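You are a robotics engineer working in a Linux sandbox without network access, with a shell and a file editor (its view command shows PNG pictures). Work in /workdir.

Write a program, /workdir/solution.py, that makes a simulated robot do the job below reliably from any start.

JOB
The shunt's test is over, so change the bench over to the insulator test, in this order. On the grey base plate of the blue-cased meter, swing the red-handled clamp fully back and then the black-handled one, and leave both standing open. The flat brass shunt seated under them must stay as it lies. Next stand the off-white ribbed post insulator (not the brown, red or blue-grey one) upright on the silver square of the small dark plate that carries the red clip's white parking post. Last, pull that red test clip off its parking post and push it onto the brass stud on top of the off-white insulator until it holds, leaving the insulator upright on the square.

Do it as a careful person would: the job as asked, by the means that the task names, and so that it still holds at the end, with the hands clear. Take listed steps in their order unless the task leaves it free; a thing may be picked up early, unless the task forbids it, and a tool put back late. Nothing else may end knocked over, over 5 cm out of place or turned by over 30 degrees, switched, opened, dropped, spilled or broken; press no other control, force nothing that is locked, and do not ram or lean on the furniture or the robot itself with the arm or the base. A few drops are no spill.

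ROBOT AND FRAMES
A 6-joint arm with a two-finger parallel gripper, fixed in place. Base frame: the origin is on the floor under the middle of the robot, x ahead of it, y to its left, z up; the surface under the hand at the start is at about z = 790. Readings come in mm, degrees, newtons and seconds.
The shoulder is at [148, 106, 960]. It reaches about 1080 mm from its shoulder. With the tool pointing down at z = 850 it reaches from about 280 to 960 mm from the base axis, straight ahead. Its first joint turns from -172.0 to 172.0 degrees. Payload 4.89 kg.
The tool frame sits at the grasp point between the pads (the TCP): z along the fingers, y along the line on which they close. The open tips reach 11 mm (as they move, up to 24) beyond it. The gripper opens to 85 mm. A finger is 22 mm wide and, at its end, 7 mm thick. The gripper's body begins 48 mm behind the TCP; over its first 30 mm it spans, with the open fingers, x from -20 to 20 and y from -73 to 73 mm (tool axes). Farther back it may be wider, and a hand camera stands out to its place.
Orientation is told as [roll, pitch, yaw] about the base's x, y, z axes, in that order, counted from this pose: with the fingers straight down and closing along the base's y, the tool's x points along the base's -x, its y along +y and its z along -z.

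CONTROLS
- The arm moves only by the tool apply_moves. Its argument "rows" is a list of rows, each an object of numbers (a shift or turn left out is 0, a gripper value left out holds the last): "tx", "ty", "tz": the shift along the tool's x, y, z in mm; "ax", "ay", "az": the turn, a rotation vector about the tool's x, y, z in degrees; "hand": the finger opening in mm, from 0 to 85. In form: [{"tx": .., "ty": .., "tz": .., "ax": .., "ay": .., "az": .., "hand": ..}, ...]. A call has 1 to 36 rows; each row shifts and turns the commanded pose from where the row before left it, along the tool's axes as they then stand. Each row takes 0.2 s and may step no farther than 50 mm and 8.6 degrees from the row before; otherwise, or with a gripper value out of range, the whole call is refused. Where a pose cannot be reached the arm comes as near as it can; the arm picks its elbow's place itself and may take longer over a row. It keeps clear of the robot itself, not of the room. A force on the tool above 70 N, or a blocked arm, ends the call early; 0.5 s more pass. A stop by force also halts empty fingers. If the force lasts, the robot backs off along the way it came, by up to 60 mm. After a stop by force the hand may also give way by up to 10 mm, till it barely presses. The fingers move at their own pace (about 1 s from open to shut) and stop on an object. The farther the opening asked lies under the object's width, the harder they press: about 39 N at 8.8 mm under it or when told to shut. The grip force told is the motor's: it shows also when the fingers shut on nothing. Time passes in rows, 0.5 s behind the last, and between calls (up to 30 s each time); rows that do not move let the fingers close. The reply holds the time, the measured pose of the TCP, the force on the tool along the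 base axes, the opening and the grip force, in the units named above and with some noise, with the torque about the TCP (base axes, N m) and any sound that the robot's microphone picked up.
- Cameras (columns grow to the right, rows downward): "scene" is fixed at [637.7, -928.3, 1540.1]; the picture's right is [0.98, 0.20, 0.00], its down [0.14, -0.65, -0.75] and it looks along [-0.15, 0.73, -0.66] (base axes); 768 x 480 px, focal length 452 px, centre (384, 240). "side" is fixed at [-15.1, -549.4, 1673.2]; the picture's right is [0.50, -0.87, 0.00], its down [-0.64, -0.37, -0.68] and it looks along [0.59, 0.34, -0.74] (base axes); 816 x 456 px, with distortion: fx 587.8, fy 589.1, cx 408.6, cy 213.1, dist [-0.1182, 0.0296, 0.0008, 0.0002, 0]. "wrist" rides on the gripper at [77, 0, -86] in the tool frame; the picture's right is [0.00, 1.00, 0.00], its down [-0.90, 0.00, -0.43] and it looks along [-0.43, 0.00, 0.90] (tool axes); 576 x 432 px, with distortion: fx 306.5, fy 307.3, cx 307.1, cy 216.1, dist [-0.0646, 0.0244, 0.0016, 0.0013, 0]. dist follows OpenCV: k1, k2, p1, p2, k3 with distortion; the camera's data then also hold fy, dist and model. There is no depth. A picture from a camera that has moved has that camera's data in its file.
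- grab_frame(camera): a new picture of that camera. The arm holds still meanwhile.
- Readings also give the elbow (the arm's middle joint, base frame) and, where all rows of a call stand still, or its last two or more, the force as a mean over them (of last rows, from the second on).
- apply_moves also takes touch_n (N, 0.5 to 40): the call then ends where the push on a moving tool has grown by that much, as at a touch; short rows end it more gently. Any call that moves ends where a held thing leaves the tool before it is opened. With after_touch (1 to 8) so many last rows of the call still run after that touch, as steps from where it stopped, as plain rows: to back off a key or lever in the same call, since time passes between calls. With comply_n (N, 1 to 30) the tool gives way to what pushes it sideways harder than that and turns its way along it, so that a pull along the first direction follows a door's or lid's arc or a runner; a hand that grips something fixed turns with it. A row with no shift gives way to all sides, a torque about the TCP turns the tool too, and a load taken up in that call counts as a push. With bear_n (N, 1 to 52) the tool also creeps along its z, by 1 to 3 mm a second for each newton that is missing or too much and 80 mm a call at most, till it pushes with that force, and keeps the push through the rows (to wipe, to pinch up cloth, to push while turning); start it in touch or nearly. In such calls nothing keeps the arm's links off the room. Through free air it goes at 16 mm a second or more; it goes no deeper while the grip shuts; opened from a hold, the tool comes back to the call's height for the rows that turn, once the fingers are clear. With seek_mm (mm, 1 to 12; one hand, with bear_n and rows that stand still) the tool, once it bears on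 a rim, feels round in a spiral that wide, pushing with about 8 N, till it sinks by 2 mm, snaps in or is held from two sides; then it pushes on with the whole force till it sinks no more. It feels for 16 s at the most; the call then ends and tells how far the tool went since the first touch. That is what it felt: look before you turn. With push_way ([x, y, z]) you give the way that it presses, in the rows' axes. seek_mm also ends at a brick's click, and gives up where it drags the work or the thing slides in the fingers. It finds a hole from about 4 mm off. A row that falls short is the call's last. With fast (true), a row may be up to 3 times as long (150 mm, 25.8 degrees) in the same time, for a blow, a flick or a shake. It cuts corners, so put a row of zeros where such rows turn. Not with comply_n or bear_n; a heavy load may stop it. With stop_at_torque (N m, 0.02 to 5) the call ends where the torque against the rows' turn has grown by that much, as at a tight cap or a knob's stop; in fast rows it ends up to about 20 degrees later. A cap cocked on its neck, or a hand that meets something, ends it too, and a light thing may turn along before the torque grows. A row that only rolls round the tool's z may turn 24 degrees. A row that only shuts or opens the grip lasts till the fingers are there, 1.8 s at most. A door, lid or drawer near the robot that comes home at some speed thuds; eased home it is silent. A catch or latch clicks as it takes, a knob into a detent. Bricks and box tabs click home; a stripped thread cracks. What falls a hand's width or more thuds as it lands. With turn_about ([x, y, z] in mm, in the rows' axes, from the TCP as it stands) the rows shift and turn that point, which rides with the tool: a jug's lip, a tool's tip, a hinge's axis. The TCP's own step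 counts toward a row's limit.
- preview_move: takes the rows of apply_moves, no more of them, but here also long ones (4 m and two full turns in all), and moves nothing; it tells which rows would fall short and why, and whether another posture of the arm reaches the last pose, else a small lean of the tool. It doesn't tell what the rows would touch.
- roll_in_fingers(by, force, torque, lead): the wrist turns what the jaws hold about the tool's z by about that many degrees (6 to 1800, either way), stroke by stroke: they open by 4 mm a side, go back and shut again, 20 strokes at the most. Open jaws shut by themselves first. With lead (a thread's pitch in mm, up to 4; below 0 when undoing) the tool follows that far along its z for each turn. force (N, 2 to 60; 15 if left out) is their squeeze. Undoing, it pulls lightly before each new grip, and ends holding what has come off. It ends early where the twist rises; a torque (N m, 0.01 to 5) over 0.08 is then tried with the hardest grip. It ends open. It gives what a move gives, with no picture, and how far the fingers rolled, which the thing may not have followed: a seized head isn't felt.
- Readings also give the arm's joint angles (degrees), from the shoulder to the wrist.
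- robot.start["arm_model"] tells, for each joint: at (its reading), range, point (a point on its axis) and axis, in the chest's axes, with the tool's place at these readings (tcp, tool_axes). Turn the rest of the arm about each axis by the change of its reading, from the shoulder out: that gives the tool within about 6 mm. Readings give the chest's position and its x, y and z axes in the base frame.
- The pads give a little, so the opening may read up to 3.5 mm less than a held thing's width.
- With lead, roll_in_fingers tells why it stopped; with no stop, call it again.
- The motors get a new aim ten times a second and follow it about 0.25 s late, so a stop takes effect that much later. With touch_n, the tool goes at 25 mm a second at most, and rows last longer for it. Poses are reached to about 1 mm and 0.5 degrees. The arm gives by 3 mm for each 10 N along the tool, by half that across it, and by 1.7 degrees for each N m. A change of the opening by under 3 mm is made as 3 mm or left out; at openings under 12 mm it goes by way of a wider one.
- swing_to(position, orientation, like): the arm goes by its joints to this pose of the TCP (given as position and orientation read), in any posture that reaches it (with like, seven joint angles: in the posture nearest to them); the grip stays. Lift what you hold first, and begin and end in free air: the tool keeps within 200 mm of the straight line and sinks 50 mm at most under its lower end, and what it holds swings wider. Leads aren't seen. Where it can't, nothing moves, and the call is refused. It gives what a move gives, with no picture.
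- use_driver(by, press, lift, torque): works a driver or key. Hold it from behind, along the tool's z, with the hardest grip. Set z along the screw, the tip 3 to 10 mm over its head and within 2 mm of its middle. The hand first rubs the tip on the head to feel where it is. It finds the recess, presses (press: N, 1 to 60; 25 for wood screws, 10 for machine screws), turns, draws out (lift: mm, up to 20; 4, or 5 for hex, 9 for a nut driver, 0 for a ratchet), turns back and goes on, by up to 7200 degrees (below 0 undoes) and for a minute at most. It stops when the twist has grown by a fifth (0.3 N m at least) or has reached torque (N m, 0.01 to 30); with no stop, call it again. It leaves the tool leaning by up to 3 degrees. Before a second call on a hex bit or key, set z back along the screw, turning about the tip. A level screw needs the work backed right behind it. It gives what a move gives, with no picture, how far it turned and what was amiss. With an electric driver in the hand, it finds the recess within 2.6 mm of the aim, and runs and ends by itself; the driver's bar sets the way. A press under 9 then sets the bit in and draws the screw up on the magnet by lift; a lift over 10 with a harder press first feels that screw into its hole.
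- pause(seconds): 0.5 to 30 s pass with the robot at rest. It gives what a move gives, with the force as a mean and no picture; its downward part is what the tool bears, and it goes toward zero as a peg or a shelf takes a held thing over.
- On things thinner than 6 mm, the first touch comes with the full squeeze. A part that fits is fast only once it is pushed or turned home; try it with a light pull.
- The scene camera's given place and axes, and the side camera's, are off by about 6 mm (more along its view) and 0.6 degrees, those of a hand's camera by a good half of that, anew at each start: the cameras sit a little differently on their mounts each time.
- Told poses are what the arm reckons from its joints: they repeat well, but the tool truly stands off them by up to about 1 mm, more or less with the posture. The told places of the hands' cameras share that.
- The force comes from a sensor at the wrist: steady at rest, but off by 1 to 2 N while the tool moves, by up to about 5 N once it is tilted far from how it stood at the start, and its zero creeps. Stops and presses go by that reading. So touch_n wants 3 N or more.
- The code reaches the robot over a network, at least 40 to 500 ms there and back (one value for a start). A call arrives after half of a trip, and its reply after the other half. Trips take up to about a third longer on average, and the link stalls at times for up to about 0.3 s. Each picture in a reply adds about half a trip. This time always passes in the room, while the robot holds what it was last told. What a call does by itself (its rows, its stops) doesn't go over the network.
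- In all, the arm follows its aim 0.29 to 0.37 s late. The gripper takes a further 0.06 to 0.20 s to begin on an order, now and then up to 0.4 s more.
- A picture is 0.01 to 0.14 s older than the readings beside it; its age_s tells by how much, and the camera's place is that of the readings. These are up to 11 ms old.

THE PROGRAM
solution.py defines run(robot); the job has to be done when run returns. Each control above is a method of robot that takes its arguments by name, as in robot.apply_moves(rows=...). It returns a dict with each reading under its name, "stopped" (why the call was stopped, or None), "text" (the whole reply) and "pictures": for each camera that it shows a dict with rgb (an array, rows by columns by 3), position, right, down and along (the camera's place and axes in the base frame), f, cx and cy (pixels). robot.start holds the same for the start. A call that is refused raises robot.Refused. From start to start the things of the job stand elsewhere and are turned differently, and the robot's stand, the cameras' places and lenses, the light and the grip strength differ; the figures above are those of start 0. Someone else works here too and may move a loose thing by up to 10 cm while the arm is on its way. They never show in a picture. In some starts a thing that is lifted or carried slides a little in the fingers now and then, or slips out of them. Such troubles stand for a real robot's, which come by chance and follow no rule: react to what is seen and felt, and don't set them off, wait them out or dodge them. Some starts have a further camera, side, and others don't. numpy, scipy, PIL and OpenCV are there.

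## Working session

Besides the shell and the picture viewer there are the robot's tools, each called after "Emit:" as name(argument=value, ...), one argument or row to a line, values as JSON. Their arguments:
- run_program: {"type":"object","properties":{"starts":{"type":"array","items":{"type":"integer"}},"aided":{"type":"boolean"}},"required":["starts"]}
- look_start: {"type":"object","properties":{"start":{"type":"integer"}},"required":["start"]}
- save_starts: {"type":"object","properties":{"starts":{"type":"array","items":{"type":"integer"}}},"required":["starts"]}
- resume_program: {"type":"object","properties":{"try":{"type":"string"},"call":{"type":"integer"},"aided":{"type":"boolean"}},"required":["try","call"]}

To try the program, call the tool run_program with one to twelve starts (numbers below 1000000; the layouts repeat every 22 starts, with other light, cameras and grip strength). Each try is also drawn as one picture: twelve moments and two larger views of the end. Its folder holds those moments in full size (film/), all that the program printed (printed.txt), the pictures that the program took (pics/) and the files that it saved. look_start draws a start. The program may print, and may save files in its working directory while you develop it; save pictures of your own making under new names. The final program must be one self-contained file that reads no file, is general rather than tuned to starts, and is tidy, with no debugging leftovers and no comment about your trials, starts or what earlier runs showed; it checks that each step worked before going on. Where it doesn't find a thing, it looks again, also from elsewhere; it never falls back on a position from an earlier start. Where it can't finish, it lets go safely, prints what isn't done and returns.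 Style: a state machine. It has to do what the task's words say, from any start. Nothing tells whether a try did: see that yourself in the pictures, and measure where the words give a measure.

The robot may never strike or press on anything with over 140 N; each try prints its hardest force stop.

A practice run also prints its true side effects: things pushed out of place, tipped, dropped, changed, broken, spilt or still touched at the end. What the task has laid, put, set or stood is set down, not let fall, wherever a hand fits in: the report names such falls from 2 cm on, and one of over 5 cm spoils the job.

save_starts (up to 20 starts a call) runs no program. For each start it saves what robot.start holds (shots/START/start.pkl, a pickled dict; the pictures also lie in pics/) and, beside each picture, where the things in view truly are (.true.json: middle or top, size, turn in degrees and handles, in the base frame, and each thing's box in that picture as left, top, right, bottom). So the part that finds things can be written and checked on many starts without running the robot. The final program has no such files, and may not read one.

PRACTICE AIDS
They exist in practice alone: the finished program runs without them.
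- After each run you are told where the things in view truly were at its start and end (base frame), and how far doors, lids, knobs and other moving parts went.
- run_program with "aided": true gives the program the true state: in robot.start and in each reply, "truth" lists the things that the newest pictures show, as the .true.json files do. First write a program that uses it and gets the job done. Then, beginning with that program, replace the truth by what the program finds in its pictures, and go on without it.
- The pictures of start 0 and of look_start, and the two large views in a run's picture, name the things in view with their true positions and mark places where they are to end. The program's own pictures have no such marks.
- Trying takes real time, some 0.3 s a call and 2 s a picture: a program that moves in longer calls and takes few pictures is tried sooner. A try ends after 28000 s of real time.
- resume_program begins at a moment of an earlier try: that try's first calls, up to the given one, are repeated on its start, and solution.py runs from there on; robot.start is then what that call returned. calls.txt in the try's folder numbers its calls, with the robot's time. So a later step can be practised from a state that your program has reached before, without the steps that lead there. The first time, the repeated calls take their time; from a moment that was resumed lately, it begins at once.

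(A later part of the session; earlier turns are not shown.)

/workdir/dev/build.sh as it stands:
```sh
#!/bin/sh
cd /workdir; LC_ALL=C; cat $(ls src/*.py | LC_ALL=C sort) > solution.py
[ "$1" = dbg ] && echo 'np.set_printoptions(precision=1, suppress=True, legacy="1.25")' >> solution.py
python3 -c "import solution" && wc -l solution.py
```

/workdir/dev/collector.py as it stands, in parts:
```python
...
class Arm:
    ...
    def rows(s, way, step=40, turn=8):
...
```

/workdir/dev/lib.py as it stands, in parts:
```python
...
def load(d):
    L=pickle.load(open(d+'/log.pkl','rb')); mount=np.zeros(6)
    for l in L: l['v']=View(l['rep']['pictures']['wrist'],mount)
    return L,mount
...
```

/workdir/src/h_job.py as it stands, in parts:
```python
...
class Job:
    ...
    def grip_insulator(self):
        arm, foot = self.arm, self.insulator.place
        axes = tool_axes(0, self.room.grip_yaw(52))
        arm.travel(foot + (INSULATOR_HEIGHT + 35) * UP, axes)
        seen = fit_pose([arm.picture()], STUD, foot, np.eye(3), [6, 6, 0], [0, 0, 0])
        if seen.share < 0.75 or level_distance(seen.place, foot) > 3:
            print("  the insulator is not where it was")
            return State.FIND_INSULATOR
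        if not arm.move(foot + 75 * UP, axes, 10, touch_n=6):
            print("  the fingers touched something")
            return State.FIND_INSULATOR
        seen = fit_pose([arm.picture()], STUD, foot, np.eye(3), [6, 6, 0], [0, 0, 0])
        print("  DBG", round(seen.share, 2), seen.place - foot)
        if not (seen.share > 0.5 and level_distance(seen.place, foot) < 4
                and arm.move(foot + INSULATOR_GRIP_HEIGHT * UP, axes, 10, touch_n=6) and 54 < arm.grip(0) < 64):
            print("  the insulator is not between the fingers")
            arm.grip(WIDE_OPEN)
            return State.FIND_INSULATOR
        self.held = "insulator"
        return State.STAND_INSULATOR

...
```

Emit:
run_program(
  starts=[0,41,42,43,44,45,46,47],
)

```text
start 0: the program ran to its end; ended at 201 s after 131 calls; force stops 0; side effects: none; picture: runs/009_start0/film.png
truly, at the start (base frame, mm): micro-ohmmeter left clamp middle [604.0, -500.0, 852.0], turned to -0.0 degrees (shut 0.0, open 80.0); micro-ohmmeter right clamp middle [604.0, -600.0, 852.0], turned to -0.0 degrees (shut 0.0, open 80.0); current shunt middle [607.0, -526.0, 816.0], turned -7.0 degrees; post insulator middle [533.0, 51.0, 835.0], turned 112.0 degrees; earth plate top [575.0, -160.0, 802.0], turned -90.0 degrees; test clip middle [555.0, -275.0, 895.0], turned -90.0 degrees; red test lead middle [663.0, -305.0, 829.0]; insulation tester test button middle [820.0, -210.0, 887.0], slid to -0.0 (shut 0.0, open 3.0); insulation tester range dial middle [812.0, -110.0, 891.0], turned to 0.0 degrees (shut 0.0, open 150.0); black earth lead middle [679.0, -56.0, 808.0]; capacitor middle [869.0, -247.0, 1409.0], turned -91.0 degrees; capacitor middle [869.0, -160.0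, 1409.0], turned -91.0 degrees; capacitor middle [868.0, -333.0, 1409.0], turned -89.0 degrees
truly, at the end (base frame, mm): micro-ohmmeter left clamp middle [683.0, -500.0, 930.0], turned to 80.0 degrees (shut 0.0, open 80.0); micro-ohmmeter right clamp middle [683.0, -600.0, 930.0], turned to 80.0 degrees (shut 0.0, open 80.0); current shunt middle [607.0, -526.0, 816.0], turned -7.0 degrees; post insulator middle [579.0, -160.0, 847.0], turned 112.0 degrees; earth plate top [575.0, -160.0, 802.0], turned -90.0 degrees; test clip middle [579.0, -160.0, 921.0], turned -90.0 degrees; red test lead middle [636.0, -238.0, 847.0]; black earth lead middle [679.0, -56.0, 808.0]; insulation tester range dial middle [812.0, -110.0, 891.0], turned to 0.0 degrees (shut 0.0, open 150.0); surge arrester middle [650.0, 83.0, 835.0], turned -94.0 degrees; insulation tester test button middle [820.0, -210.0, 887.0], slid to -0.0 (shut 0.0, open 3.0); parts tray middle [355.0, 83.0, 812.0], turned -90.0 degrees; post insulator middle [550.0, 203.0, 835.0], turned -95.0 degrees
truly, parts that move: micro-ohmmeter left clamp turns from 0 (shut) to 80 (open) degrees: -0 at the start, -0 to 80 on the way, 80 at the end; micro-ohmmeter right clamp turns from 0 (shut) to 80 (open) degrees: -0 at the start, -0 to 80 on the way, 80 at the end; insulation tester test button slides from 0 (shut) to 3 (open) mm: -0 at the start, -0 to -0 on the way, -0 at the end; insulation tester range dial turns from 0 (shut) to 150 (open) degrees: 0 at the start, 0 to 0 on the way, 0 at the end; micro-ohmmeter range dial turns from 0 (shut) to 100 (open) degrees: 50 at the start, 50 to 50 on the way, 50 at the end; fuse drawer slides from 0 (shut) to 328 (open) mm: 0 at the start, 0 to 0 on the way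, 0 at the end; fuse checker test button slides from 0 (shut) to 3 (open) mm: -0 at the start, -0 to -0 on the way, -0 at the end; micro-ohmmeter start button slides from 0 (shut) to 3 (open) mm: -0 at the start, -0 to -0 on the way, -0 at the end
FIND_SQUARE FIND_CLAMPS SWING_CLAMP CHECK_CLAMP   the red clamp stands at 79.8 degrees
SWING_CLAMP CHECK_CLAMP   the black clamp stands at 80.1 degrees
FIND_INSULATOR GRIP_INSULATOR   the insulator is not where it was
FIND_INSULATOR GRIP_INSULATOR   DBG 0.6 [ 1.2 -0.   0. ]
STAND_INSULATOR   DBG route [-13.9  71.3  78. ] 0
  DBG carried 59.1
  DBG down [ 1.   0.1 50. ] 59.1 True
CHECK_INSULATOR   DBG [ 1.3  0.5 -1. ]
FIND_CLIP PULL_CLIP   DBG held [-0.5  0.4 39. ] [0.7 9.4] 22.0
SEAT_CLIP   DBG held [-0.1  0.2 38.9] [0.3 8.3] 22.0
  DBG stud [ 0.1 -0.1  0. ] 1.0
  DBG touch [ 0.9 -0.9  2.7] [ 1.5 -0.6  1.5]
  DBG push [ 1.1 -0.1  1.4] [-0.2  2.1 20.9] True
CHECK_CLIP   DBG [ 1.8 -0.7  0.7] [0.6 9.7]
Done: the bench is set up for the insulator test.

start 41: the program ran to its end; ended at 252 s after 132 calls; force stops 0; side effects: none; picture: runs/009_start41/film.png
truly, at the start (base frame, mm): micro-ohmmeter left clamp middle [654.0, -300.0, 852.0], turned to -0.0 degrees (shut 0.0, open 80.0); micro-ohmmeter right clamp middle [654.0, -400.0, 852.0], turned to -0.0 degrees (shut 0.0, open 80.0); current shunt middle [665.0, -350.0, 815.0], turned 180.0 degrees; post insulator middle [590.0, 270.0, 835.0], turned -95.0 degrees; earth plate top [625.0, 40.0, 802.0], turned -90.0 degrees; test clip middle [605.0, -75.0, 895.0], turned -90.0 degrees; red test lead middle [714.0, -105.0, 829.0]; insulation tester test button middle [870.0, -10.0, 887.0], slid to -0.0 (shut 0.0, open 3.0); capacitor middle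 [919.0, -133.0, 1409.0], turned -89.0 degrees; insulation tester range dial middle [862.0, 90.0, 891.0], turned to 0.0 degrees (shut 0.0, open 150.0); micro-ohmmeter range dial middle [912.0, -285.0, 895.0], turned to 50.0 degrees (shut 0.0, open 100.0); capacitor middle [919.0, -47.0, 1409.0], turned -91.0 degrees; post insulator middle [922.0, -243.0, 1405.0], turned -89.0 degrees
truly, at the end (base frame, mm): micro-ohmmeter left clamp middle [733.0, -300.0, 930.0], turned to 79.9 degrees (shut 0.0, open 80.0); micro-ohmmeter right clamp middle [733.0, -400.0, 930.0], turned to 80.0 degrees (shut 0.0, open 80.0); current shunt middle [665.0, -350.0, 815.0], turned 180.0 degrees; post insulator middle [626.0, 40.0, 847.0], turned -96.0 degrees; earth plate top [625.0, 40.0, 802.0], turned -90.0 degrees; test clip middle [626.0, 40.0, 921.0], turned -90.0 degrees; red test lead middle [686.0, -37.0, 847.0]; black earth lead middle [729.0, 145.0, 808.0]; surge arrester middle [700.0, 260.0, 835.0], turned -94.0 degrees; insulation tester range dial middle [862.0, 90.0, 891.0], turned to 0.0 degrees (shut 0.0, open 150.0); insulation tester test button middle [870.0, -10.0, 887.0], slid to -0.0 (shut 0.0, open 3.0); parts tray middle [405.0, 260.0, 812.0], turned -90.0 degrees; post insulator middle [600.0, 380.0, 835.0], turned -95.0 degrees
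truly, parts that move: micro-ohmmeter left clamp turns from 0 (shut) to 80 (open) degrees: -0 at the start, -0 to 79.9 on the way, 79.9 at the end; micro-ohmmeter right clamp turns from 0 (shut) to 80 (open) degrees: -0 at the start, -0 to 80 on the way, 80 at the end; insulation tester test button slides from 0 (shut) to 3 (open) mm: -0 at the start, -0 to -0 on the way, -0 at the end; insulation tester range dial turns from 0 (shut) to 150 (open) degrees: 0 at the start, 0 to 0 on the way, 0 at the end; micro-ohmmeter range dial turns from 0 (shut) to 100 (open) degrees: 50 at the start, 50 to 50 on the way, 50 at the end; fuse drawer slides from 0 (shut) to 328 (open) mm: 0 at the start, 0 to 0 on the way, 0 at the end; fuse checker test button slides from 0 (shut) to 3 (open) mm: -0 at the start, -0 to -0 on the way, -0 at the end; micro-ohmmeter start button slides from 0 (shut) to 3 (open) mm: -0 at the start, -0 to -0 on the way, -0 at the end
FIND_SQUARE FIND_CLAMPS SWING_CLAMP CHECK_CLAMP   the red clamp stands at 79.7 degrees
SWING_CLAMP CHECK_CLAMP   the black clamp stands at 79.4 degrees
FIND_INSULATOR GRIP_INSULATOR   the insulator is not where it was
FIND_INSULATOR GRIP_INSULATOR   DBG 0.69 [1.2 0.3 0. ]
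STAND_INSULATOR   DBG route [-33.2  84.4  78. ] 0
  DBG carried 59.6
  DBG down [ 0.6 -0.3 50.2] 59.6 True
CHECK_INSULATOR   DBG [ 0.6 -0.3 -0.3]
FIND_CLIP PULL_CLIP   DBG held [-0.4 -0.1 38.6] [0.6 9. ] 22.0
SEAT_CLIP   DBG held [-0.1 -0.4 38.2] [0.7 8.8] 22.0
  DBG stud [ 0.2 -0.3  0. ] 1.0
  DBG touch [ 0.3 -0.   2.5] [-0.7  0.5  1. ]
  DBG push [ 0.4 -0.1  0.7] [-4.6  1.3 24.7] True
CHECK_CLIP   DBG [ 0.7 -0.3 -0.9] [0.9 9.9]
Done: the bench is set up for the insulator test.

start 42: the program ran to its end; ended at 229 s after 131 calls; force stops 0; side effects: none; picture: runs/009_start42/film.png
truly, at the start (base frame, mm): micro-ohmmeter left clamp middle [754.0, -500.0, 852.0], turned to -0.0 degrees (shut 0.0, open 80.0); micro-ohmmeter right clamp middle [754.0, -600.0, 852.0], turned to -0.0 degrees (shut 0.0, open 80.0); current shunt middle [765.0, -550.0, 815.0], turned 180.0 degrees; post insulator middle [713.0, 64.0, 835.0], turned -29.0 degrees; earth plate top [725.0, -160.0, 802.0], turned -90.0 degrees; test clip middle [705.0, -275.0, 895.0], turned -90.0 degrees; parts tray middle [505.0, 31.0, 812.0], turned -90.0 degrees; post insulator middle [700.0, 151.0, 835.0], turned -95.0 degrees; surge arrester middle [800.0, 31.0, 835.0], turned -94.0 degrees; post insulator middle [810.0, 151.0, 835.0], turned -90.0 degrees
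truly, at the end (base frame, mm): micro-ohmmeter left clamp middle [833.0, -500.0, 930.0], turned to 80.0 degrees (shut 0.0, open 80.0); micro-ohmmeter right clamp middle [833.0, -600.0, 930.0], turned to 80.0 degrees (shut 0.0, open 80.0); current shunt middle [765.0, -550.0, 815.0], turned 180.0 degrees; post insulator middle [727.0, -160.0, 847.0], turned -28.0 degrees; earth plate top [725.0, -160.0, 802.0], turned -90.0 degrees; test clip middle [727.0, -160.0, 921.0], turned -89.0 degrees; red test lead middle [786.0, -237.0, 847.0]; black earth lead middle [829.0, -55.0, 808.0]; surge arrester middle [800.0, 31.0, 835.0], turned -94.0 degrees; parts tray middle [505.0, 31.0, 812.0], turned -90.0 degrees; insulation tester range dial middle [962.0, -110.0, 891.0], turned to 0.0 degrees (shut 0.0, open 150.0); insulation tester test button middle [970.0, -210.0, 887.0], slid to -0.0 (shut 0.0, open 3.0); post insulator middle [700.0, 151.0, 835.0], turned -95.0 degrees; post insulator middle [810.0, 151.0, 835.0], turned -90.0 degrees; voltage transformer middle [905.0, 91.0, 835.0], turned -87.0 degrees
truly, parts that move: micro-ohmmeter left clamp turns from 0 (shut) to 80 (open) degrees: -0 at the start, -0 to 80 on the way, 80 at the end; micro-ohmmeter right clamp turns from 0 (shut) to 80 (open) degrees: -0 at the start, -0 to 80 on the way, 80 at the end; insulation tester range dial turns from 0 (shut) to 150 (open) degrees: 0 at the start, 0 to 0 on the way, 0 at the end; insulation tester test button slides from 0 (shut) to 3 (open) mm: -0 at the start, -0 to -0 on the way, -0 at the end; fuse drawer slides from 0 (shut) to 328 (open) mm: 0 at the start, 0 to 0 on the way, 0 at the end; fuse checker test button slides from 0 (shut) to 3 (open) mm: -0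 at the start, -0 to -0 on the way, -0 at the end; micro-ohmmeter range dial turns from 0 (shut) to 100 (open) degrees: 50 at the start, 50 to 50 on the way, 50 at the end; micro-ohmmeter start button slides from 0 (shut) to 3 (open) mm: -0 at the start, -0 to -0 on the way, -0 at the end
FIND_SQUARE FIND_CLAMPS SWING_CLAMP CHECK_CLAMP   the red clamp stands at 79.8 degrees
SWING_CLAMP CHECK_CLAMP   the black clamp stands at 79.8 degrees
FIND_INSULATOR GRIP_INSULATOR   the insulator is not where it was
FIND_INSULATOR GRIP_INSULATOR   DBG 0.6 [1.5 0.  0. ]
STAND_INSULATOR   DBG route [-38.   79.8  78. ] 0
  DBG carried 60.1
  DBG down [ 1.8 -0.3 49.1] 60.1 True
CHECK_INSULATOR   DBG [ 1.4 -0.4 -0.1]
FIND_CLIP PULL_CLIP   DBG held [-0.2 -0.2 37.9] [0.7 9.6] 22.0
SEAT_CLIP   DBG held [ 0.7 -0.  38.4] [1.4 9. ] 22.0
  DBG stud [ 0.2 -0.   0. ] 1.0
  DBG touch [-0.4  0.1  1.8] [-0.9 -0.8  1.1]
  DBG push [-0.8  0.1  0.4] [-5.4  1.9 18.5] True
CHECK_CLIP   DBG [ 0.2 -0.3 -0.8] [0.3 9.7]
Done: the bench is set up for the insulator test.

start 43: the program ran to its end; ended at 188 s after 119 calls; force stops 0; side effects: none; picture: runs/009_start43/film.png
truly, at the start (base frame, mm): micro-ohmmeter left clamp middle [604.0, -450.0, 852.0], turned to 0.4 degrees (shut 0.0, open 80.0); micro-ohmmeter right clamp middle [604.0, -550.0, 852.0], turned to -0.0 degrees (shut 0.0, open 80.0); current shunt middle [610.0, -472.0, 817.0], turned -103.0 degrees; post insulator middle [494.0, 36.0, 835.0], turned 48.0 degrees; earth plate top [575.0, -110.0, 802.0], turned -90.0 degrees; test clip middle [555.0, -225.0, 895.0], turned -90.0 degrees; surge arrester middle [592.0, 110.0, 835.0], turned -94.0 degrees; post insulator middle [602.0, 230.0, 835.0],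 turned -90.0 degrees; post insulator middle [492.0, 230.0, 835.0], turned -95.0 degrees; voltage transformer middle [697.0, 170.0, 835.0], turned -87.0 degrees; black earth lead middle [679.0, -6.0, 808.0]; parts carton middle [882.0, 164.0, 1390.0], turned -90.0 degrees; insulation tester range dial middle [812.0, -60.0, 891.0], turned to 0.0 degrees (shut 0.0, open 150.0); parts carton middle [884.0, 20.0, 1405.0], turned -91.0 degrees; parts tray middle [297.0, 110.0, 812.0], turned -90.0 degrees
truly, at the end (base frame, mm): micro-ohmmeter left clamp middle [683.0, -450.0, 930.0], turned to 80.0 degrees (shut 0.0, open 80.0); micro-ohmmeter right clamp middle [683.0, -550.0, 930.0], turned to 80.0 degrees (shut 0.0, open 80.0); current shunt middle [610.0, -472.0, 817.0], turned -103.0 degrees; post insulator middle [578.0, -109.0, 847.0], turned 48.0 degrees; earth plate top [575.0, -110.0, 802.0], turned -90.0 degrees; test clip middle [578.0, -109.0, 921.0], turned -90.0 degrees; red test lead middle [636.0, -186.0, 847.0]; surge arrester middle [592.0, 110.0, 835.0], turned -94.0 degrees; black earth lead middle [679.0, -6.0, 808.0]; insulation tester range dial middle [812.0, -60.0, 891.0], turned to 0.0 degrees (shut 0.0, open 150.0); insulation tester test button middle [820.0, -160.0, 887.0], slid to -0.0 (shut 0.0, open 3.0); parts tray middle [297.0, 110.0, 812.0], turned -90.0 degrees; post insulator middle [492.0, 230.0, 835.0], turned -95.0 degrees; voltage transformer middle [697.0, 170.0, 835.0], turned -87.0 degrees; post insulator middle [602.0, 230.0, 835.0], turned -90.0 degrees
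truly, parts that move: micro-ohmmeter left clamp turns from 0 (shut) to 80 (open) degrees: 0.4 at the start, 0.4 to 80 on the way, 80 at the end; micro-ohmmeter right clamp turns from 0 (shut) to 80 (open) degrees: -0 at the start, -0 to 80 on the way, 80 at the end; insulation tester range dial turns from 0 (shut) to 150 (open) degrees: 0 at the start, 0 to 0 on the way, 0 at the end; insulation tester test button slides from 0 (shut) to 3 (open) mm: -0 at the start, -0 to -0 on the way, -0 at the end; micro-ohmmeter range dial turns from 0 (shut) to 100 (open) degrees: 50 at the start, 50 to 50 on the way, 50 at the end; fuse drawer slides from 0 (shut) to 328 (open) mm: 0 at the start, 0 to 0 on the way, 0 at the end; fuse checker test button slides from 0 (shut) to 3 (open) mm: -0 at the start, -0 to -0 on the way, -0 at the end; micro-ohmmeter start button slides from 0 (shut) to 3 (open) mm: -0 at the start, -0 to -0 on the way, -0 at the end
FIND_SQUARE FIND_CLAMPS SWING_CLAMP CHECK_CLAMP   the red clamp stands at 79.2 degrees
SWING_CLAMP CHECK_CLAMP   the black clamp stands at 79.6 degrees
FIND_INSULATOR GRIP_INSULATOR   DBG 0.69 [0.9 0.1 0. ]
STAND_INSULATOR   DBG route [-40.5  72.9  78. ] 0
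  DBG carried 58.9
  DBG down [ 1.   0.8 49.5] 58.9 True
CHECK_INSULATOR   DBG [ 1.4  1.1 -0.5]
FIND_CLIP PULL_CLIP   DBG held [ 0.1  0.1 38.6] [0.2 9.8] 22.1
SEAT_CLIP   DBG held [ 0.8 -0.1 38.6] [0.3 9.6] 22.1
  DBG stud [0.3 0.1 0. ] 0.98
  DBG touch [ 0.7 -0.2  2.2] [-0.6  0.3  0.7]
  DBG push [ 0.1 -0.2  1.1] [-3.5  2.1 11.6] True
CHECK_CLIP   DBG [ 0.6  0.1 -0.5] [0.8 9.5]
Done: the bench is set up for the insulator test.

start 44: the program ran to its end; ended at 195 s after 119 calls; force stops 0; side effects: none; picture: runs/009_start44/film.png
truly, at the start (base frame, mm): micro-ohmmeter left clamp middle [604.0, -500.0, 852.0], turned to -0.0 degrees (shut 0.0, open 80.0); micro-ohmmeter right clamp middle [604.0, -600.0, 852.0], turned to -0.0 degrees (shut 0.0, open 80.0); current shunt middle [607.0, -526.0, 816.0], turned -7.0 degrees; post insulator middle [533.0, 51.0, 835.0], turned 112.0 degrees; earth plate top [575.0, -160.0, 802.0], turned -90.0 degrees; test clip middle [555.0, -275.0, 895.0], turned -90.0 degrees
truly, at the end (base frame, mm): micro-ohmmeter left clamp middle [683.0, -500.0, 930.0], turned to 80.0 degrees (shut 0.0, open 80.0); micro-ohmmeter right clamp middle [683.0, -600.0, 930.0], turned to 80.0 degrees (shut 0.0, open 80.0); current shunt middle [607.0, -526.0, 816.0], turned -7.0 degrees; post insulator middle [575.0, -160.0, 847.0], turned 111.0 degrees; earth plate top [575.0, -160.0, 802.0], turned -90.0 degrees; test clip middle [575.0, -160.0, 921.0], turned -90.0 degrees; red test lead middle [635.0, -237.0, 847.0]; black earth lead middle [679.0, -56.0, 808.0]; insulation tester range dial middle [812.0, -110.0, 891.0], turned to 0.0 degrees (shut 0.0, open 150.0); surge arrester middle [650.0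, 83.0, 835.0], turned -94.0 degrees; insulation tester test button middle [820.0, -210.0, 887.0], slid to -0.0 (shut 0.0, open 3.0); parts tray middle [355.0, 83.0, 812.0], turned -90.0 degrees
truly, parts that move: micro-ohmmeter left clamp turns from 0 (shut) to 80 (open) degrees: -0 at the start, -0 to 80 on the way, 80 at the end; micro-ohmmeter right clamp turns from 0 (shut) to 80 (open) degrees: -0 at the start, -0 to 80 on the way, 80 at the end; insulation tester range dial turns from 0 (shut) to 150 (open) degrees: 0 at the start, 0 to 0 on the way, 0 at the end; insulation tester test button slides from 0 (shut) to 3 (open) mm: -0 at the start, -0 to -0 on the way, -0 at the end; micro-ohmmeter range dial turns from 0 (shut) to 100 (open) degrees: 50 at the start, 50 to 50 on the way, 50 at the end; fuse drawer slides from 0 (shut) to 328 (open) mm: 0 at the start, 0 to 0 on the way, 0 at the end; fuse checker test button slides from 0 (shut) to 3 (open) mm: -0 at the start, -0 to -0 on the way, -0 at the end; micro-ohmmeter start button slides from 0 (shut) to 3 (open) mm: -0 at the start, -0 to -0 on the way, -0 at the end
FIND_SQUARE FIND_CLAMPS SWING_CLAMP CHECK_CLAMP   the red clamp stands at 79.6 degrees
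SWING_CLAMP CHECK_CLAMP   the black clamp stands at 79.7 degrees
FIND_INSULATOR GRIP_INSULATOR   DBG 0.69 [ 1.2 -0.1  0. ]
STAND_INSULATOR   DBG route [-21.  105.6  78. ] 0
  DBG carried 59.3
  DBG down [-0.3  0.4 50.3] 59.3 True
CHECK_INSULATOR   DBG [-0.4  0.6 -0.2]
FIND_CLIP PULL_CLIP   DBG held [-0.   0.2 38.7] [0.9 9.6] 22.0
SEAT_CLIP   DBG held [-0.5 -0.2 39.3] [0.5 9.4] 22.0
  DBG stud [ 0.1 -0.2  0. ] 1.0
  DBG touch [-0.1 -0.1  1.5] [ 0.4 -0.2  0.6]
  DBG push [-0.3 -0.3  0.4] [-2.4  1.9 12. ] True
CHECK_CLIP   DBG [-0.1 -0.  -0.7] [0.5 9.4]
Done: the bench is set up for the insulator test.

start 45: the program ran to its end; ended at 193 s after 122 calls; force stops 0; side effects: none; picture: runs/009_start45/film.png
truly, at the start (base frame, mm): micro-ohmmeter left clamp middle [654.0, -450.0, 852.0], turned to -0.0 degrees (shut 0.0, open 80.0); micro-ohmmeter right clamp middle [654.0, -550.0, 852.0], turned to -0.0 degrees (shut 0.0, open 80.0); current shunt middle [665.0, -500.0, 815.0], turned 180.0 degrees; post insulator middle [590.0, 120.0, 835.0], turned -95.0 degrees; earth plate top [625.0, -110.0, 802.0], turned -90.0 degrees; test clip middle [605.0, -225.0, 895.0], turned -90.0 degrees; red test lead middle [714.0, -255.0, 829.0]; black earth lead middle [729.0, -5.0, 808.0]; insulation tester range dial middle [862.0, -60.0, 891.0], turned to 0.0 degrees (shut 0.0, open 150.0); surge arrester middle [700.0, 110.0, 835.0], turned -94.0 degrees; insulation tester test button middle [870.0, -160.0, 887.0], slid to -0.0 (shut 0.0, open 3.0); parts tray middle [405.0, 110.0, 812.0], turned -90.0 degrees
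truly, at the end (base frame, mm): micro-ohmmeter left clamp middle [733.0, -450.0, 930.0], turned to 79.9 degrees (shut 0.0, open 80.0); micro-ohmmeter right clamp middle [733.0, -550.0, 930.0], turned to 79.9 degrees (shut 0.0, open 80.0); current shunt middle [665.0, -500.0, 815.0], turned 180.0 degrees; post insulator middle [627.0, -110.0, 847.0], turned -94.0 degrees; earth plate top [625.0, -110.0, 802.0], turned -90.0 degrees; test clip middle [627.0, -110.0, 921.0], turned -90.0 degrees; red test lead middle [686.0, -187.0, 847.0]; black earth lead middle [729.0, -5.0, 808.0]; surge arrester middle [700.0, 110.0, 835.0], turned -94.0 degrees; insulation tester range dial middle [862.0, -60.0, 891.0], turned to 0.0 degrees (shut 0.0, open 150.0); insulation tester test button middle [870.0, -160.0, 887.0], slid to -0.0 (shut 0.0, open 3.0); parts tray middle [405.0, 110.0, 812.0], turned -90.0 degrees; post insulator middle [600.0, 230.0, 835.0], turned -95.0 degrees
truly, parts that move: micro-ohmmeter left clamp turns from 0 (shut) to 80 (open) degrees: -0 at the start, -0 to 79.9 on the way, 79.9 at the end; micro-ohmmeter right clamp turns from 0 (shut) to 80 (open) degrees: -0 at the start, -0 to 79.9 on the way, 79.9 at the end; insulation tester range dial turns from 0 (shut) to 150 (open) degrees: 0 at the start, 0 to 0 on the way, 0 at the end; insulation tester test button slides from 0 (shut) to 3 (open) mm: -0 at the start, -0 to -0 on the way, -0 at the end; micro-ohmmeter range dial turns from 0 (shut) to 100 (open) degrees: 50 at the start, 50 to 50 on the way, 50 at the end; fuse drawer slides from 0 (shut) to 328 (open) mm: 0 at the start, 0 to 0 on the way, 0 at the end; fuse checker test button slides from 0 (shut) to 3 (open) mm: -0 at the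 start, -0 to -0 on the way, -0 at the end; micro-ohmmeter start button slides from 0 (shut) to 3 (open) mm: -0 at the start, -0 to -0 on the way, -0 at the end
FIND_SQUARE FIND_CLAMPS SWING_CLAMP CHECK_CLAMP   the red clamp stands at 79.7 degrees
SWING_CLAMP CHECK_CLAMP   the black clamp stands at 79.8 degrees
FIND_INSULATOR GRIP_INSULATOR   DBG 0.54 [ 1. -0.  0.]
STAND_INSULATOR   DBG route [-17.5 115.   78. ] 0
  DBG carried 59.8
  DBG down [ 1.  -0.4 48. ] 59.8 True
CHECK_INSULATOR   DBG [ 1.5  0.3 -1.1]
FIND_CLIP PULL_CLIP   DBG held [ 0.5  0.2 38.2] [1.5 9.2] 22.0
SEAT_CLIP   DBG held [ 0.9  0.3 38.3] [1.  8.3] 22.0
  DBG stud [-0.1 -0.3  0. ] 0.98
  DBG touch [ 0.8 -0.8  2.6] [ 0.6 -0.4  0.6]
  DBG push [ 0.8 -1.2  1.5] [-1.5 -1.3 24.5] True
CHECK_CLIP   DBG [ 0.7 -0.5 -0.9] [0.5 9.3]
Done: the bench is set up for the insulator test.

start 46: the program ran to its end; ended at 181 s after 119 calls; force stops 0; side effects: none; picture: runs/009_start46/film.png
truly, at the start (base frame, mm): micro-ohmmeter left clamp middle [604.0, -300.0, 852.0], turned to -0.0 degrees (shut 0.0, open 80.0); micro-ohmmeter right clamp middle [604.0, -400.0, 852.0], turned to -0.0 degrees (shut 0.0, open 80.0); current shunt middle [608.0, -315.0, 817.0], turned -73.0 degrees; post insulator middle [501.0, 249.0, 835.0], turned 89.0 degrees; earth plate top [575.0, 40.0, 802.0], turned -90.0 degrees; test clip middle [555.0, -75.0, 895.0], turned -90.0 degrees; surge arrester middle [604.0, 260.0, 835.0], turned -94.0 degrees; black earth lead middle [679.0, 145.0, 808.0]; red test lead middle [664.0, -105.0, 829.0]; insulation tester range dial middle [812.0, 90.0, 891.0], turned to 0.0 degrees (shut 0.0, open 150.0); parts tray middle [309.0, 260.0, 812.0], turned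 -90.0 degrees; insulation tester test button middle [820.0, -10.0, 887.0], slid to -0.0 (shut 0.0, open 3.0)
truly, at the end (base frame, mm): micro-ohmmeter left clamp middle [683.0, -300.0, 930.0], turned to 80.0 degrees (shut 0.0, open 80.0); micro-ohmmeter right clamp middle [683.0, -400.0, 930.0], turned to 79.9 degrees (shut 0.0, open 80.0); current shunt middle [608.0, -315.0, 817.0], turned -73.0 degrees; post insulator middle [576.0, 39.0, 847.0], turned 89.0 degrees; earth plate top [575.0, 40.0, 802.0], turned -90.0 degrees; test clip middle [576.0, 39.0, 921.0], turned -90.0 degrees; red test lead middle [636.0, -38.0, 847.0]; black earth lead middle [679.0, 145.0, 808.0]; surge arrester middle [604.0, 260.0, 835.0], turned -94.0 degrees; insulation tester range dial middle [812.0, 90.0, 891.0], turned to 0.0 degrees (shut 0.0, open 150.0); insulation tester test button middle [820.0, -10.0, 887.0], slid to -0.0 (shut 0.0, open 3.0); parts tray middle [309.0, 260.0, 812.0], turned -90.0 degrees; post insulator middle [504.0, 380.0, 835.0], turned -95.0 degrees; voltage transformer middle [709.0, 320.0, 835.0], turned -87.0 degrees; post insulator middle [614.0, 380.0, 835.0], turned -90.0 degrees
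truly, parts that move: micro-ohmmeter left clamp turns from 0 (shut) to 80 (open) degrees: -0 at the start, -0 to 80 on the way, 80 at the end; micro-ohmmeter right clamp turns from 0 (shut) to 80 (open) degrees: -0 at the start, -0 to 79.9 on the way, 79.9 at the end; insulation tester range dial turns from 0 (shut) to 150 (open) degrees: 0 at the start, 0 to 0 on the way, 0 at the end; insulation tester test button slides from 0 (shut) to 3 (open) mm: -0 at the start, -0 to -0 on the way, -0 at the end; micro-ohmmeter range dial turns from 0 (shut) to 100 (open) degrees: 50 at the start, 50 to 50 on the way, 50 at the end; fuse checker test button slides from 0 (shut) to 3 (open) mm: -0 at the start, -0 to -0 on the way, -0 at the end; micro-ohmmeter start button slides from 0 (shut) to 3 (open) mm: -0 at the start, -0 to -0 on the way, -0 at the end; micro-ohmmeter power switch turns from 0 (shut) to 50 (open) degrees: -0 at the start, -0 to -0 on the way, -0 at the end
FIND_SQUARE FIND_CLAMPS SWING_CLAMP CHECK_CLAMP   the red clamp stands at 79.6 degrees
SWING_CLAMP CHECK_CLAMP   the black clamp stands at 79.7 degrees
FIND_INSULATOR GRIP_INSULATOR   DBG 0.58 [1.3 0.2 0. ]
STAND_INSULATOR   DBG route [-36.7 104.4  78. ] 0
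  DBG carried 60.0
  DBG down [ 0.7 -0.  49.3] 60.0 True
CHECK_INSULATOR   DBG [ 0.9 -0.3 -1.1]
FIND_CLIP PULL_CLIP   DBG held [ 0.8 -0.5 37.4] [0.3 9.6] 22.1
SEAT_CLIP   DBG held [ 0.7 -0.6 37.4] [0.2 9. ] 22.1
  DBG stud [-0.  -0.3  0. ] 1.0
  DBG touch [ 0.  -0.7  3.3] [0.  0.9 1.2]
  DBG push [-0.1 -0.4  2. ] [-3.6  0.6 13.1] True
CHECK_CLIP   DBG [ 0.2 -0.5  0.2] [0.5 9.8]
Done: the bench is set up for the insulator test.

start 47: the program ran to its end; ended at 217 s after 121 calls; force stops 0; side effects: none; picture: runs/009_start47/film.png
truly, at the start (base frame, mm): micro-ohmmeter left clamp middle [604.0, -300.0, 852.0], turned to -0.0 degrees (shut 0.0, open 80.0); micro-ohmmeter right clamp middle [604.0, -400.0, 852.0], turned to -0.0 degrees (shut 0.0, open 80.0); current shunt middle [604.0, -384.0, 817.0], turned -92.0 degrees; post insulator middle [582.0, 264.0, 835.0], turned -58.0 degrees; earth plate top [575.0, 40.0, 802.0], turned -90.0 degrees; test clip middle [555.0, -75.0, 895.0], turned -90.0 degrees
truly, at the end (base frame, mm): micro-ohmmeter left clamp middle [683.0, -300.0, 930.0], turned to 80.0 degrees (shut 0.0, open 80.0); micro-ohmmeter right clamp middle [683.0, -400.0, 930.0], turned to 80.0 degrees (shut 0.0, open 80.0); current shunt middle [604.0, -384.0, 817.0], turned -92.0 degrees; post insulator middle [575.0, 41.0, 847.0], turned -58.0 degrees; earth plate top [575.0, 40.0, 802.0], turned -90.0 degrees; test clip middle [575.0, 41.0, 921.0], turned -90.0 degrees; red test lead middle [635.0, -37.0, 847.0]; black earth lead middle [679.0, 145.0, 808.0]; insulation tester range dial middle [812.0, 90.0, 891.0], turned to 0.0 degrees (shut 0.0, open 150.0); surge arrester middle [670.0, 260.0,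 835.0], turned -94.0 degrees; parts tray middle [375.0, 260.0, 812.0], turned -90.0 degrees; insulation tester test button middle [820.0, -10.0, 887.0], slid to -0.0 (shut 0.0, open 3.0); post insulator middle [570.0, 380.0, 835.0], turned -95.0 degrees
truly, parts that move: micro-ohmmeter left clamp turns from 0 (shut) to 80 (open) degrees: -0 at the start, -0 to 80 on the way, 80 at the end; micro-ohmmeter right clamp turns from 0 (shut) to 80 (open) degrees: -0 at the start, -0 to 80 on the way, 80 at the end; insulation tester test button slides from 0 (shut) to 3 (open) mm: -0 at the start, -0 to -0 on the way, -0 at the end; insulation tester range dial turns from 0 (shut) to 150 (open) degrees: 0 at the start, 0 to 0 on the way, 0 at the end; micro-ohmmeter range dial turns from 0 (shut) to 100 (open) degrees: 50 at the start, 50 to 50 on the way, 50 at the end; fuse checker test button slides from 0 (shut) to 3 (open) mm: -0 at the start, -0 to -0 on the way, -0 at the end; micro-ohmmeter start button slides from 0 (shut) to 3 (open) mm: -0 at the start, -0 to -0 on the way, -0 at the end; label printer print key slides from 0 (shut) to 3 (open) mm: -0 at the start, -0 to -0 on the way, -0 at the end
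FIND_SQUARE FIND_CLAMPS SWING_CLAMP CHECK_CLAMP   the red clamp stands at 79.7 degrees
SWING_CLAMP CHECK_CLAMP   the black clamp stands at 80.1 degrees
FIND_INSULATOR GRIP_INSULATOR   DBG 0.56 [ 1.8 -0.1  0. ]
STAND_INSULATOR   DBG route [  3.5 112.   78. ] 0
  DBG carried 60.0
  DBG down [ 0.1 -0.3 49.2] 60.0 True
CHECK_INSULATOR   DBG [ 0.5  0.2 -1.1]
FIND_CLIP PULL_CLIP   DBG held [ 0.4  0.4 38.3] [0.2 9.2] 22.0
SEAT_CLIP   DBG held [ 0.2  0.3 38. ] [0.5 9.2] 22.0
  DBG stud [-0.1  0.1  0. ] 1.0
  DBG touch [-0.  -0.1  3.3] [ 0.1 -0.3  0.7]
  DBG push [-0.1 -0.4  1.9] [-5.1 -2.5 22.4] True
CHECK_CLIP   DBG [-0.5  0.2  0.5] [0.3 9.5]
Done: the bench is set up for the insulator test.
```

```bash
cd /workdir && sed -i 's/seen.share > 0.5 and level_distance/seen.share > 0.4 and level_distance/' src/h_job.py && cp -r src dev/src_v1 && python3 - <<'E'
import pickle
s=pickle.load(open('shots/2/start.pkl','rb'))
print(s['arm_model']); print(s['text'][-700:])
E
cat > solution.py <<'E'
import numpy as np, math
from scipy.spatial.transform import Rotation as Rot
D=np.diag([-1.,1,-1])
def ax(p,y,flip=0): return Rot.from_euler('xyz',[0,p,y],degrees=True).as_matrix()@D@Rot.from_euler('z',flip,degrees=True).as_matrix()
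def run(robot):
    p0=np.array(robot.start['position']); R0=Rot.from_euler('xyz',robot.start['orientation'],degrees=True).as_matrix()@D
    def pv(way):
        p,R=p0,R0; rows=[]
        for q,Q in way:
            t=R.T@(np.array(q)-p); a=np.degrees(Rot.from_matrix(R.T@Q).as_rotvec())
            rows.append(dict(zip(('tx','ty','tz','ax','ay','az'),np.r_[t,a].tolist()))); p,R=np.array(q),Q
        return robot.preview_move(rows=rows)
    r=pv([((575,40,950),ax(0,0)),((575,40,850),ax(-90,0))]); print({k:v for k,v in r.items() if k!='pictures'})
    r=pv([((575,40,950),ax(0,0)),((575,40,850),ax(-30,0))]); print({k:v for k,v in r.items() if k!='pictures'})
    ok=r['text']
    for P in ((575,40),(575,-160),(725,-160)):
      for z in (850,932):
        print(P,z,[(b,''.join('+' if 'short' not in pv([(P+(980,),ax(0,0)),(P+(980,),ax(-b,y)),(P+(z,),ax(-b,y))])['text'].replace('none falls short','') else '.' for y in (-90,-60,-30,0,30,60,90))) for b in (45,60,75,90)])
E
```

```text
{'at': [-47.8, 8.29, 0.0, 81.75, 90.03, 90.0, -47.77], 'range': [[-170.0, 170.0], [-95.0, 112.0], [0.0, 0.0], [2.0, 164.0], [-66.0, 273.0], [-170.0, 170.0], [-175.0, 175.0]], 'point': [[60.0, 0.0, 0.0], [162.2, 92.7, 0.0], [162.2, 92.7, 0.0], [106.4, -40.7, 420.6], [369.7, -331.1, 420.2], [463.8, -245.8, 420.2], [530.9, -319.8, 320.2]], 'axis': [[0.0, 0.0, 1.0], [0.7408, 0.6718, 0.0], [0.0, 0.0, 0.0], [0.7408, 0.6718, 0.0], [-0.7408, -0.6718, 0.0], [-0.6718, 0.7408, 0.0003], [-0.0002, 0.0002, -1.0]], 'slides': [False, False, False, False, False, False, False], 'tcp': [530.9, -319.8, 178.2], 'tool_axes': [[-1.0, 0.0004, 0.0002], [0.0004, 1.0, 0.0002], [-0.0002, 0.0002, -1.0]]}
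t: 0.0
position: [530.8, -320.0, 1138.1]
orientation: [0.0, 0.0, 0.0]
wrist_force: [0.0, 0.0, 0.0]
moment: [0.0, 0.0, 0.0]
finger_gap: 85.1
gripper_force: 0.0
joint angles: [-47.8, 8.3, 0.0, 81.8, 90.0, 90.0, -47.8]
elbow: [105.9, -40.8, 1381.0]
chest position: [0.2, -0.0, 959.9]
chest axes: [[1.0, -0.0004, 0.0], [0.0004, 1.0, 0.0], [0.0, 0.0, 1.0]]
```

Emit:
run_program(
  starts=[2],
  aided=true,
)

```text
start 2: the program ran to its end; ended at 18 s after 170 calls; force stops 0; side effects: none; picture: runs/010_start2/film.png
truly, at the start (base frame, mm): micro-ohmmeter left clamp middle [604.0, -300.0, 852.0], turned to -0.0 degrees (shut 0.0, open 80.0); micro-ohmmeter right clamp middle [604.0, -400.0, 852.0], turned to -0.0 degrees (shut 0.0, open 80.0); current shunt middle [607.0, -316.0, 817.0], turned -73.0 degrees; post insulator middle [501.0, 249.0, 835.0], turned 89.0 degrees; earth plate top [575.0, 40.0, 802.0], turned -90.0 degrees; test clip middle [555.0, -75.0, 895.0], turned -90.0 degrees; red test lead middle [664.0, -105.0, 829.0]; fuse checker test button middle [606.0, -595.0, 845.0], slid to -0.0 (shut 0.0, open 3.0); micro-ohmmeter range dial middle [862.0, -285.0, 895.0], turned to 50.0 degrees (shut 0.0, open 100.0); micro-ohmmeter start button middle [870.0, -370.0, 895.0], slid to -0.0 (shut 0.0, open 3.0); post insulator middle [871.0, -337.0, 1405.0], turned -87.0 degrees; post insulator middle [872.0, -243.0, 1405.0], turned -89.0 degrees; post insulator middle [872.0, -431.0, 1405.0], turned -87.0 degrees
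truly, at the end (base frame, mm): micro-ohmmeter left clamp middle [604.0, -300.0, 852.0], turned to -0.0 degrees (shut 0.0, open 80.0); micro-ohmmeter right clamp middle [604.0, -400.0, 852.0], turned to -0.0 degrees (shut 0.0, open 80.0); current shunt middle [607.0, -316.0, 817.0], turned -73.0 degrees; post insulator middle [501.0, 249.0, 835.0], turned 89.0 degrees; earth plate top [575.0, 40.0, 802.0], turned -90.0 degrees; test clip middle [555.0, -75.0, 895.0], turned -90.0 degrees; red test lead middle [664.0, -105.0, 829.0]; fuse checker test button middle [606.0, -595.0, 845.0], slid to -0.0 (shut 0.0, open 3.0); micro-ohmmeter range dial middle [862.0, -285.0, 895.0], turned to 50.0 degrees (shut 0.0, open 100.0); micro-ohmmeter start button middle [870.0, -370.0, 895.0], slid to -0.0 (shut 0.0, open 3.0); post insulator middle [871.0, -337.0, 1405.0], turned -87.0 degrees; post insulator middle [872.0, -243.0, 1405.0], turned -89.0 degrees; post insulator middle [872.0, -431.0, 1405.0], turned -87.0 degrees
truly, parts that move: micro-ohmmeter left clamp turns from 0 (shut) to 80 (open) degrees: -0 at the start, -0 to -0 on the way, -0 at the end; micro-ohmmeter right clamp turns from 0 (shut) to 80 (open) degrees: -0 at the start, -0 to -0 on the way, -0 at the end; fuse checker test button slides from 0 (shut) to 3 (open) mm: -0 at the start, -0 to -0 on the way, -0 at the end; micro-ohmmeter range dial turns from 0 (shut) to 100 (open) degrees: 50 at the start, 50 to 50 on the way, 50 at the end; micro-ohmmeter start button slides from 0 (shut) to 3 (open) mm: -0 at the start, -0 to -0 on the way, -0 at the end
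{'name': 'micro-ohmmeter right clamp', 'centre': [604.0, -400.0, 852.0], 'handles': [[543.0, -400.0, 881.0]], 'moves': 'turns', 'axis': [0.0, 1.0, 0.0], 'pivot': [690.0, -400.0, 844.0], 'now': -0.0, 'shut_open': [0.0, 80.0]}, {'name': 'current shunt', 'centre': [607.0, -316.0, 817.0], 'size': [120.0, 22.0, 14.0], 'yaw': -73.0, 'tilt': 0, 'foot_top_z': [810.0, 824.0]}, {'name': 'post insulator', 'centre': [501.0, 249.0, 835.0], 'size': [60.0, 60.0, 90.0], 'yaw': 89.0, 'tilt': 0, 'foot_top_z': [790.0, 880.0]}, {'name': 'earth plate', 'top': [575.0, 40.0, 802.0], 'size': [100.0, 100.0], 'yaw': -90.0}, {'name': 'test clip', 'centre': [555.0, -75.0, 895.0], 'size': [22.0, 26.0, 58.0], 'yaw': -90.0, 'tilt': 0, 'foot_top_z': [866.0, 925.0]}, {'name': 'red test lead', 'centre': [664.0, -105.0, 829.0], 'corners': [[642.0, -151.0, 803.0], [715.0, -144.0, 793.0], [741.0, -40.0, 835.0], [571.0, -75.0, 910.0]], 'top_z': 910.0}, {'name': 'fuse checker test button', 'centre': [606.0, -595.0, 845.0], 'handles': [[605.0, -595.0, 849.0]], 'moves': 'slides', 'axis': [0.35, 0.0, -0.94], 'now': -0.0, 'shut_open': [0.0, 3.0]}, {'name': 'micro-ohmmeter range dial', 'centre': [862.0, -285.0, 895.0], 'handles': [[859.0, -285.0, 899.0]], 'moves': 'turns', 'axis': [0.54, 0.0, -0.84], 'pivot': [868.0, -285.0, 886.0], 'now': 50.0, 'shut_open': [0.0, 100.0]}, {'name': 'micro-ohmmeter start button', 'centre': [870.0, -370.0, 895.0], 'handles': [[868.0, -370.0, 898.0]], 'moves': 'slides', 'axis': [0.54, 0.0, -0.84], 'now': -0.0, 'shut_open': [0.0, 3.0]}, {'name': 'post insulator', 'centre': [871.0, -337.0, 1405.0], 'size': [60.0, 60.0, 90.0], 'yaw': -87.0, 'tilt': 0, 'foot_top_z': [1360.0, 1450.0]}, {'name': 'post insulator', 'centre': [872.0, -243.0, 1405.0], 'size': [60.0, 60.0, 90.0], 'yaw': -89.0,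 'tilt': 0, 'foot_top_z': [1360.0, 1450.0]}, {'name': 'post insulator', 'centre': [872.0, -431.0, 1405.0], 'size': [60.0, 60.0, 90.0], 'yaw': -87.0, 'tilt': 0, 'foot_top_z': [1360.0, 1450.0]}]}
(575, 40) 850 [(45, '+++++++'), (60, '+++++++'), (75, '..+.+++'), (90, '.....+.')]
(575, 40) 932 [(45, '+++++++'), (60, '+++++++'), (75, '..+++++'), (90, '..+..+.')]
(575, -160) 850 [(45, '+++++++'), (60, '.++++++'), (75, '.++.+++'), (90, '....++.')]
(575, -160) 932 [(45, '+++++++'), (60, '.++++++'), (75, '.++++++'), (90, '.+..++.')]
(725, -160) 850 [(45, '+++++++'), (60, '.++++++'), (75, '.++++++'), (90, '.+++++.')]
(725, -160) 932 [(45, '+++++++'), (60, '.++++++'), (75, '.++++++'), (90, '.+++++.')]
```

```bash
cd /workdir && dev/build.sh && grep -o "^{.\{0,700\}" runs/010_start2/printed.txt | cut -c1-700; python3 - <<'E'
import cv2,glob
fs=sorted(glob.glob('/workdir/runs/008_start0/film/*')); print(fs[-4:])
E
```

```text
970 solution.py
{'stopped': None, 'text': 'would fall short: row 2 (row 2: joint 4 at its end (1 is at the shoulder); short by 17.0 mm and 15.0 degrees; another posture of the arm reaches the last pose)', 'would fall short': 'row 2 (row 2: joint 4 at its end (1 is at the shoulder); short by 17.0 mm and 15.0 degrees; another posture of the arm reaches the last pose)', 'truth': [{'name': 'micro-ohmmeter left clamp', 'centre': [604.0, -300.0, 852.0], 'handles': [[543.0, -300.0, 881.0]], 'moves': 'turns', 'axis': [0.0, 1.0, 0.0], 'pivot': [690.0, -300.0, 844.0], 'now': -0.0, 'shut_open': [0.0, 80.0]}, {'name': 'micro-ohmmeter right clamp', 'centre': [604.0, -400.0, 852.0], 'handles': [[543.0, -400.0, 881.0]], '
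{'stopped': None, 'text': 'every row is in reach', 'every row is in reach': '', 'truth': [{'name': 'micro-ohmmeter left clamp', 'centre': [604.0, -300.0, 852.0], 'handles': [[543.0, -300.0, 881.0]], 'moves': 'turns', 'axis': [0.0, 1.0, 0.0], 'pivot': [690.0, -300.0, 844.0], 'now': -0.0, 'shut_open': [0.0, 80.0]}, {'name': 'micro-ohmmeter right clamp', 'centre': [604.0, -400.0, 852.0], 'handles': [[543.0, -400.0, 881.0]], 'moves': 'turns', 'axis': [0.0, 1.0, 0.0], 'pivot': [690.0, -400.0, 844.0], 'now': -0.0, 'shut_open': [0.0, 80.0]}, {'name': 'current shunt', 'centre': [607.0, -316.0, 817.0], 'size': [120.0, 22.0, 14.0], 'yaw': -73.0, 'tilt': 0, 'foot_top_z': [810.0, 824.0]}, {'name': 'post
['/workdir/runs/008_start0/film/08_176s.png', '/workdir/runs/008_start0/film/09_208s.png', '/workdir/runs/008_start0/film/10_258s.png', '/workdir/runs/008_start0/film/11_288s.png']
```

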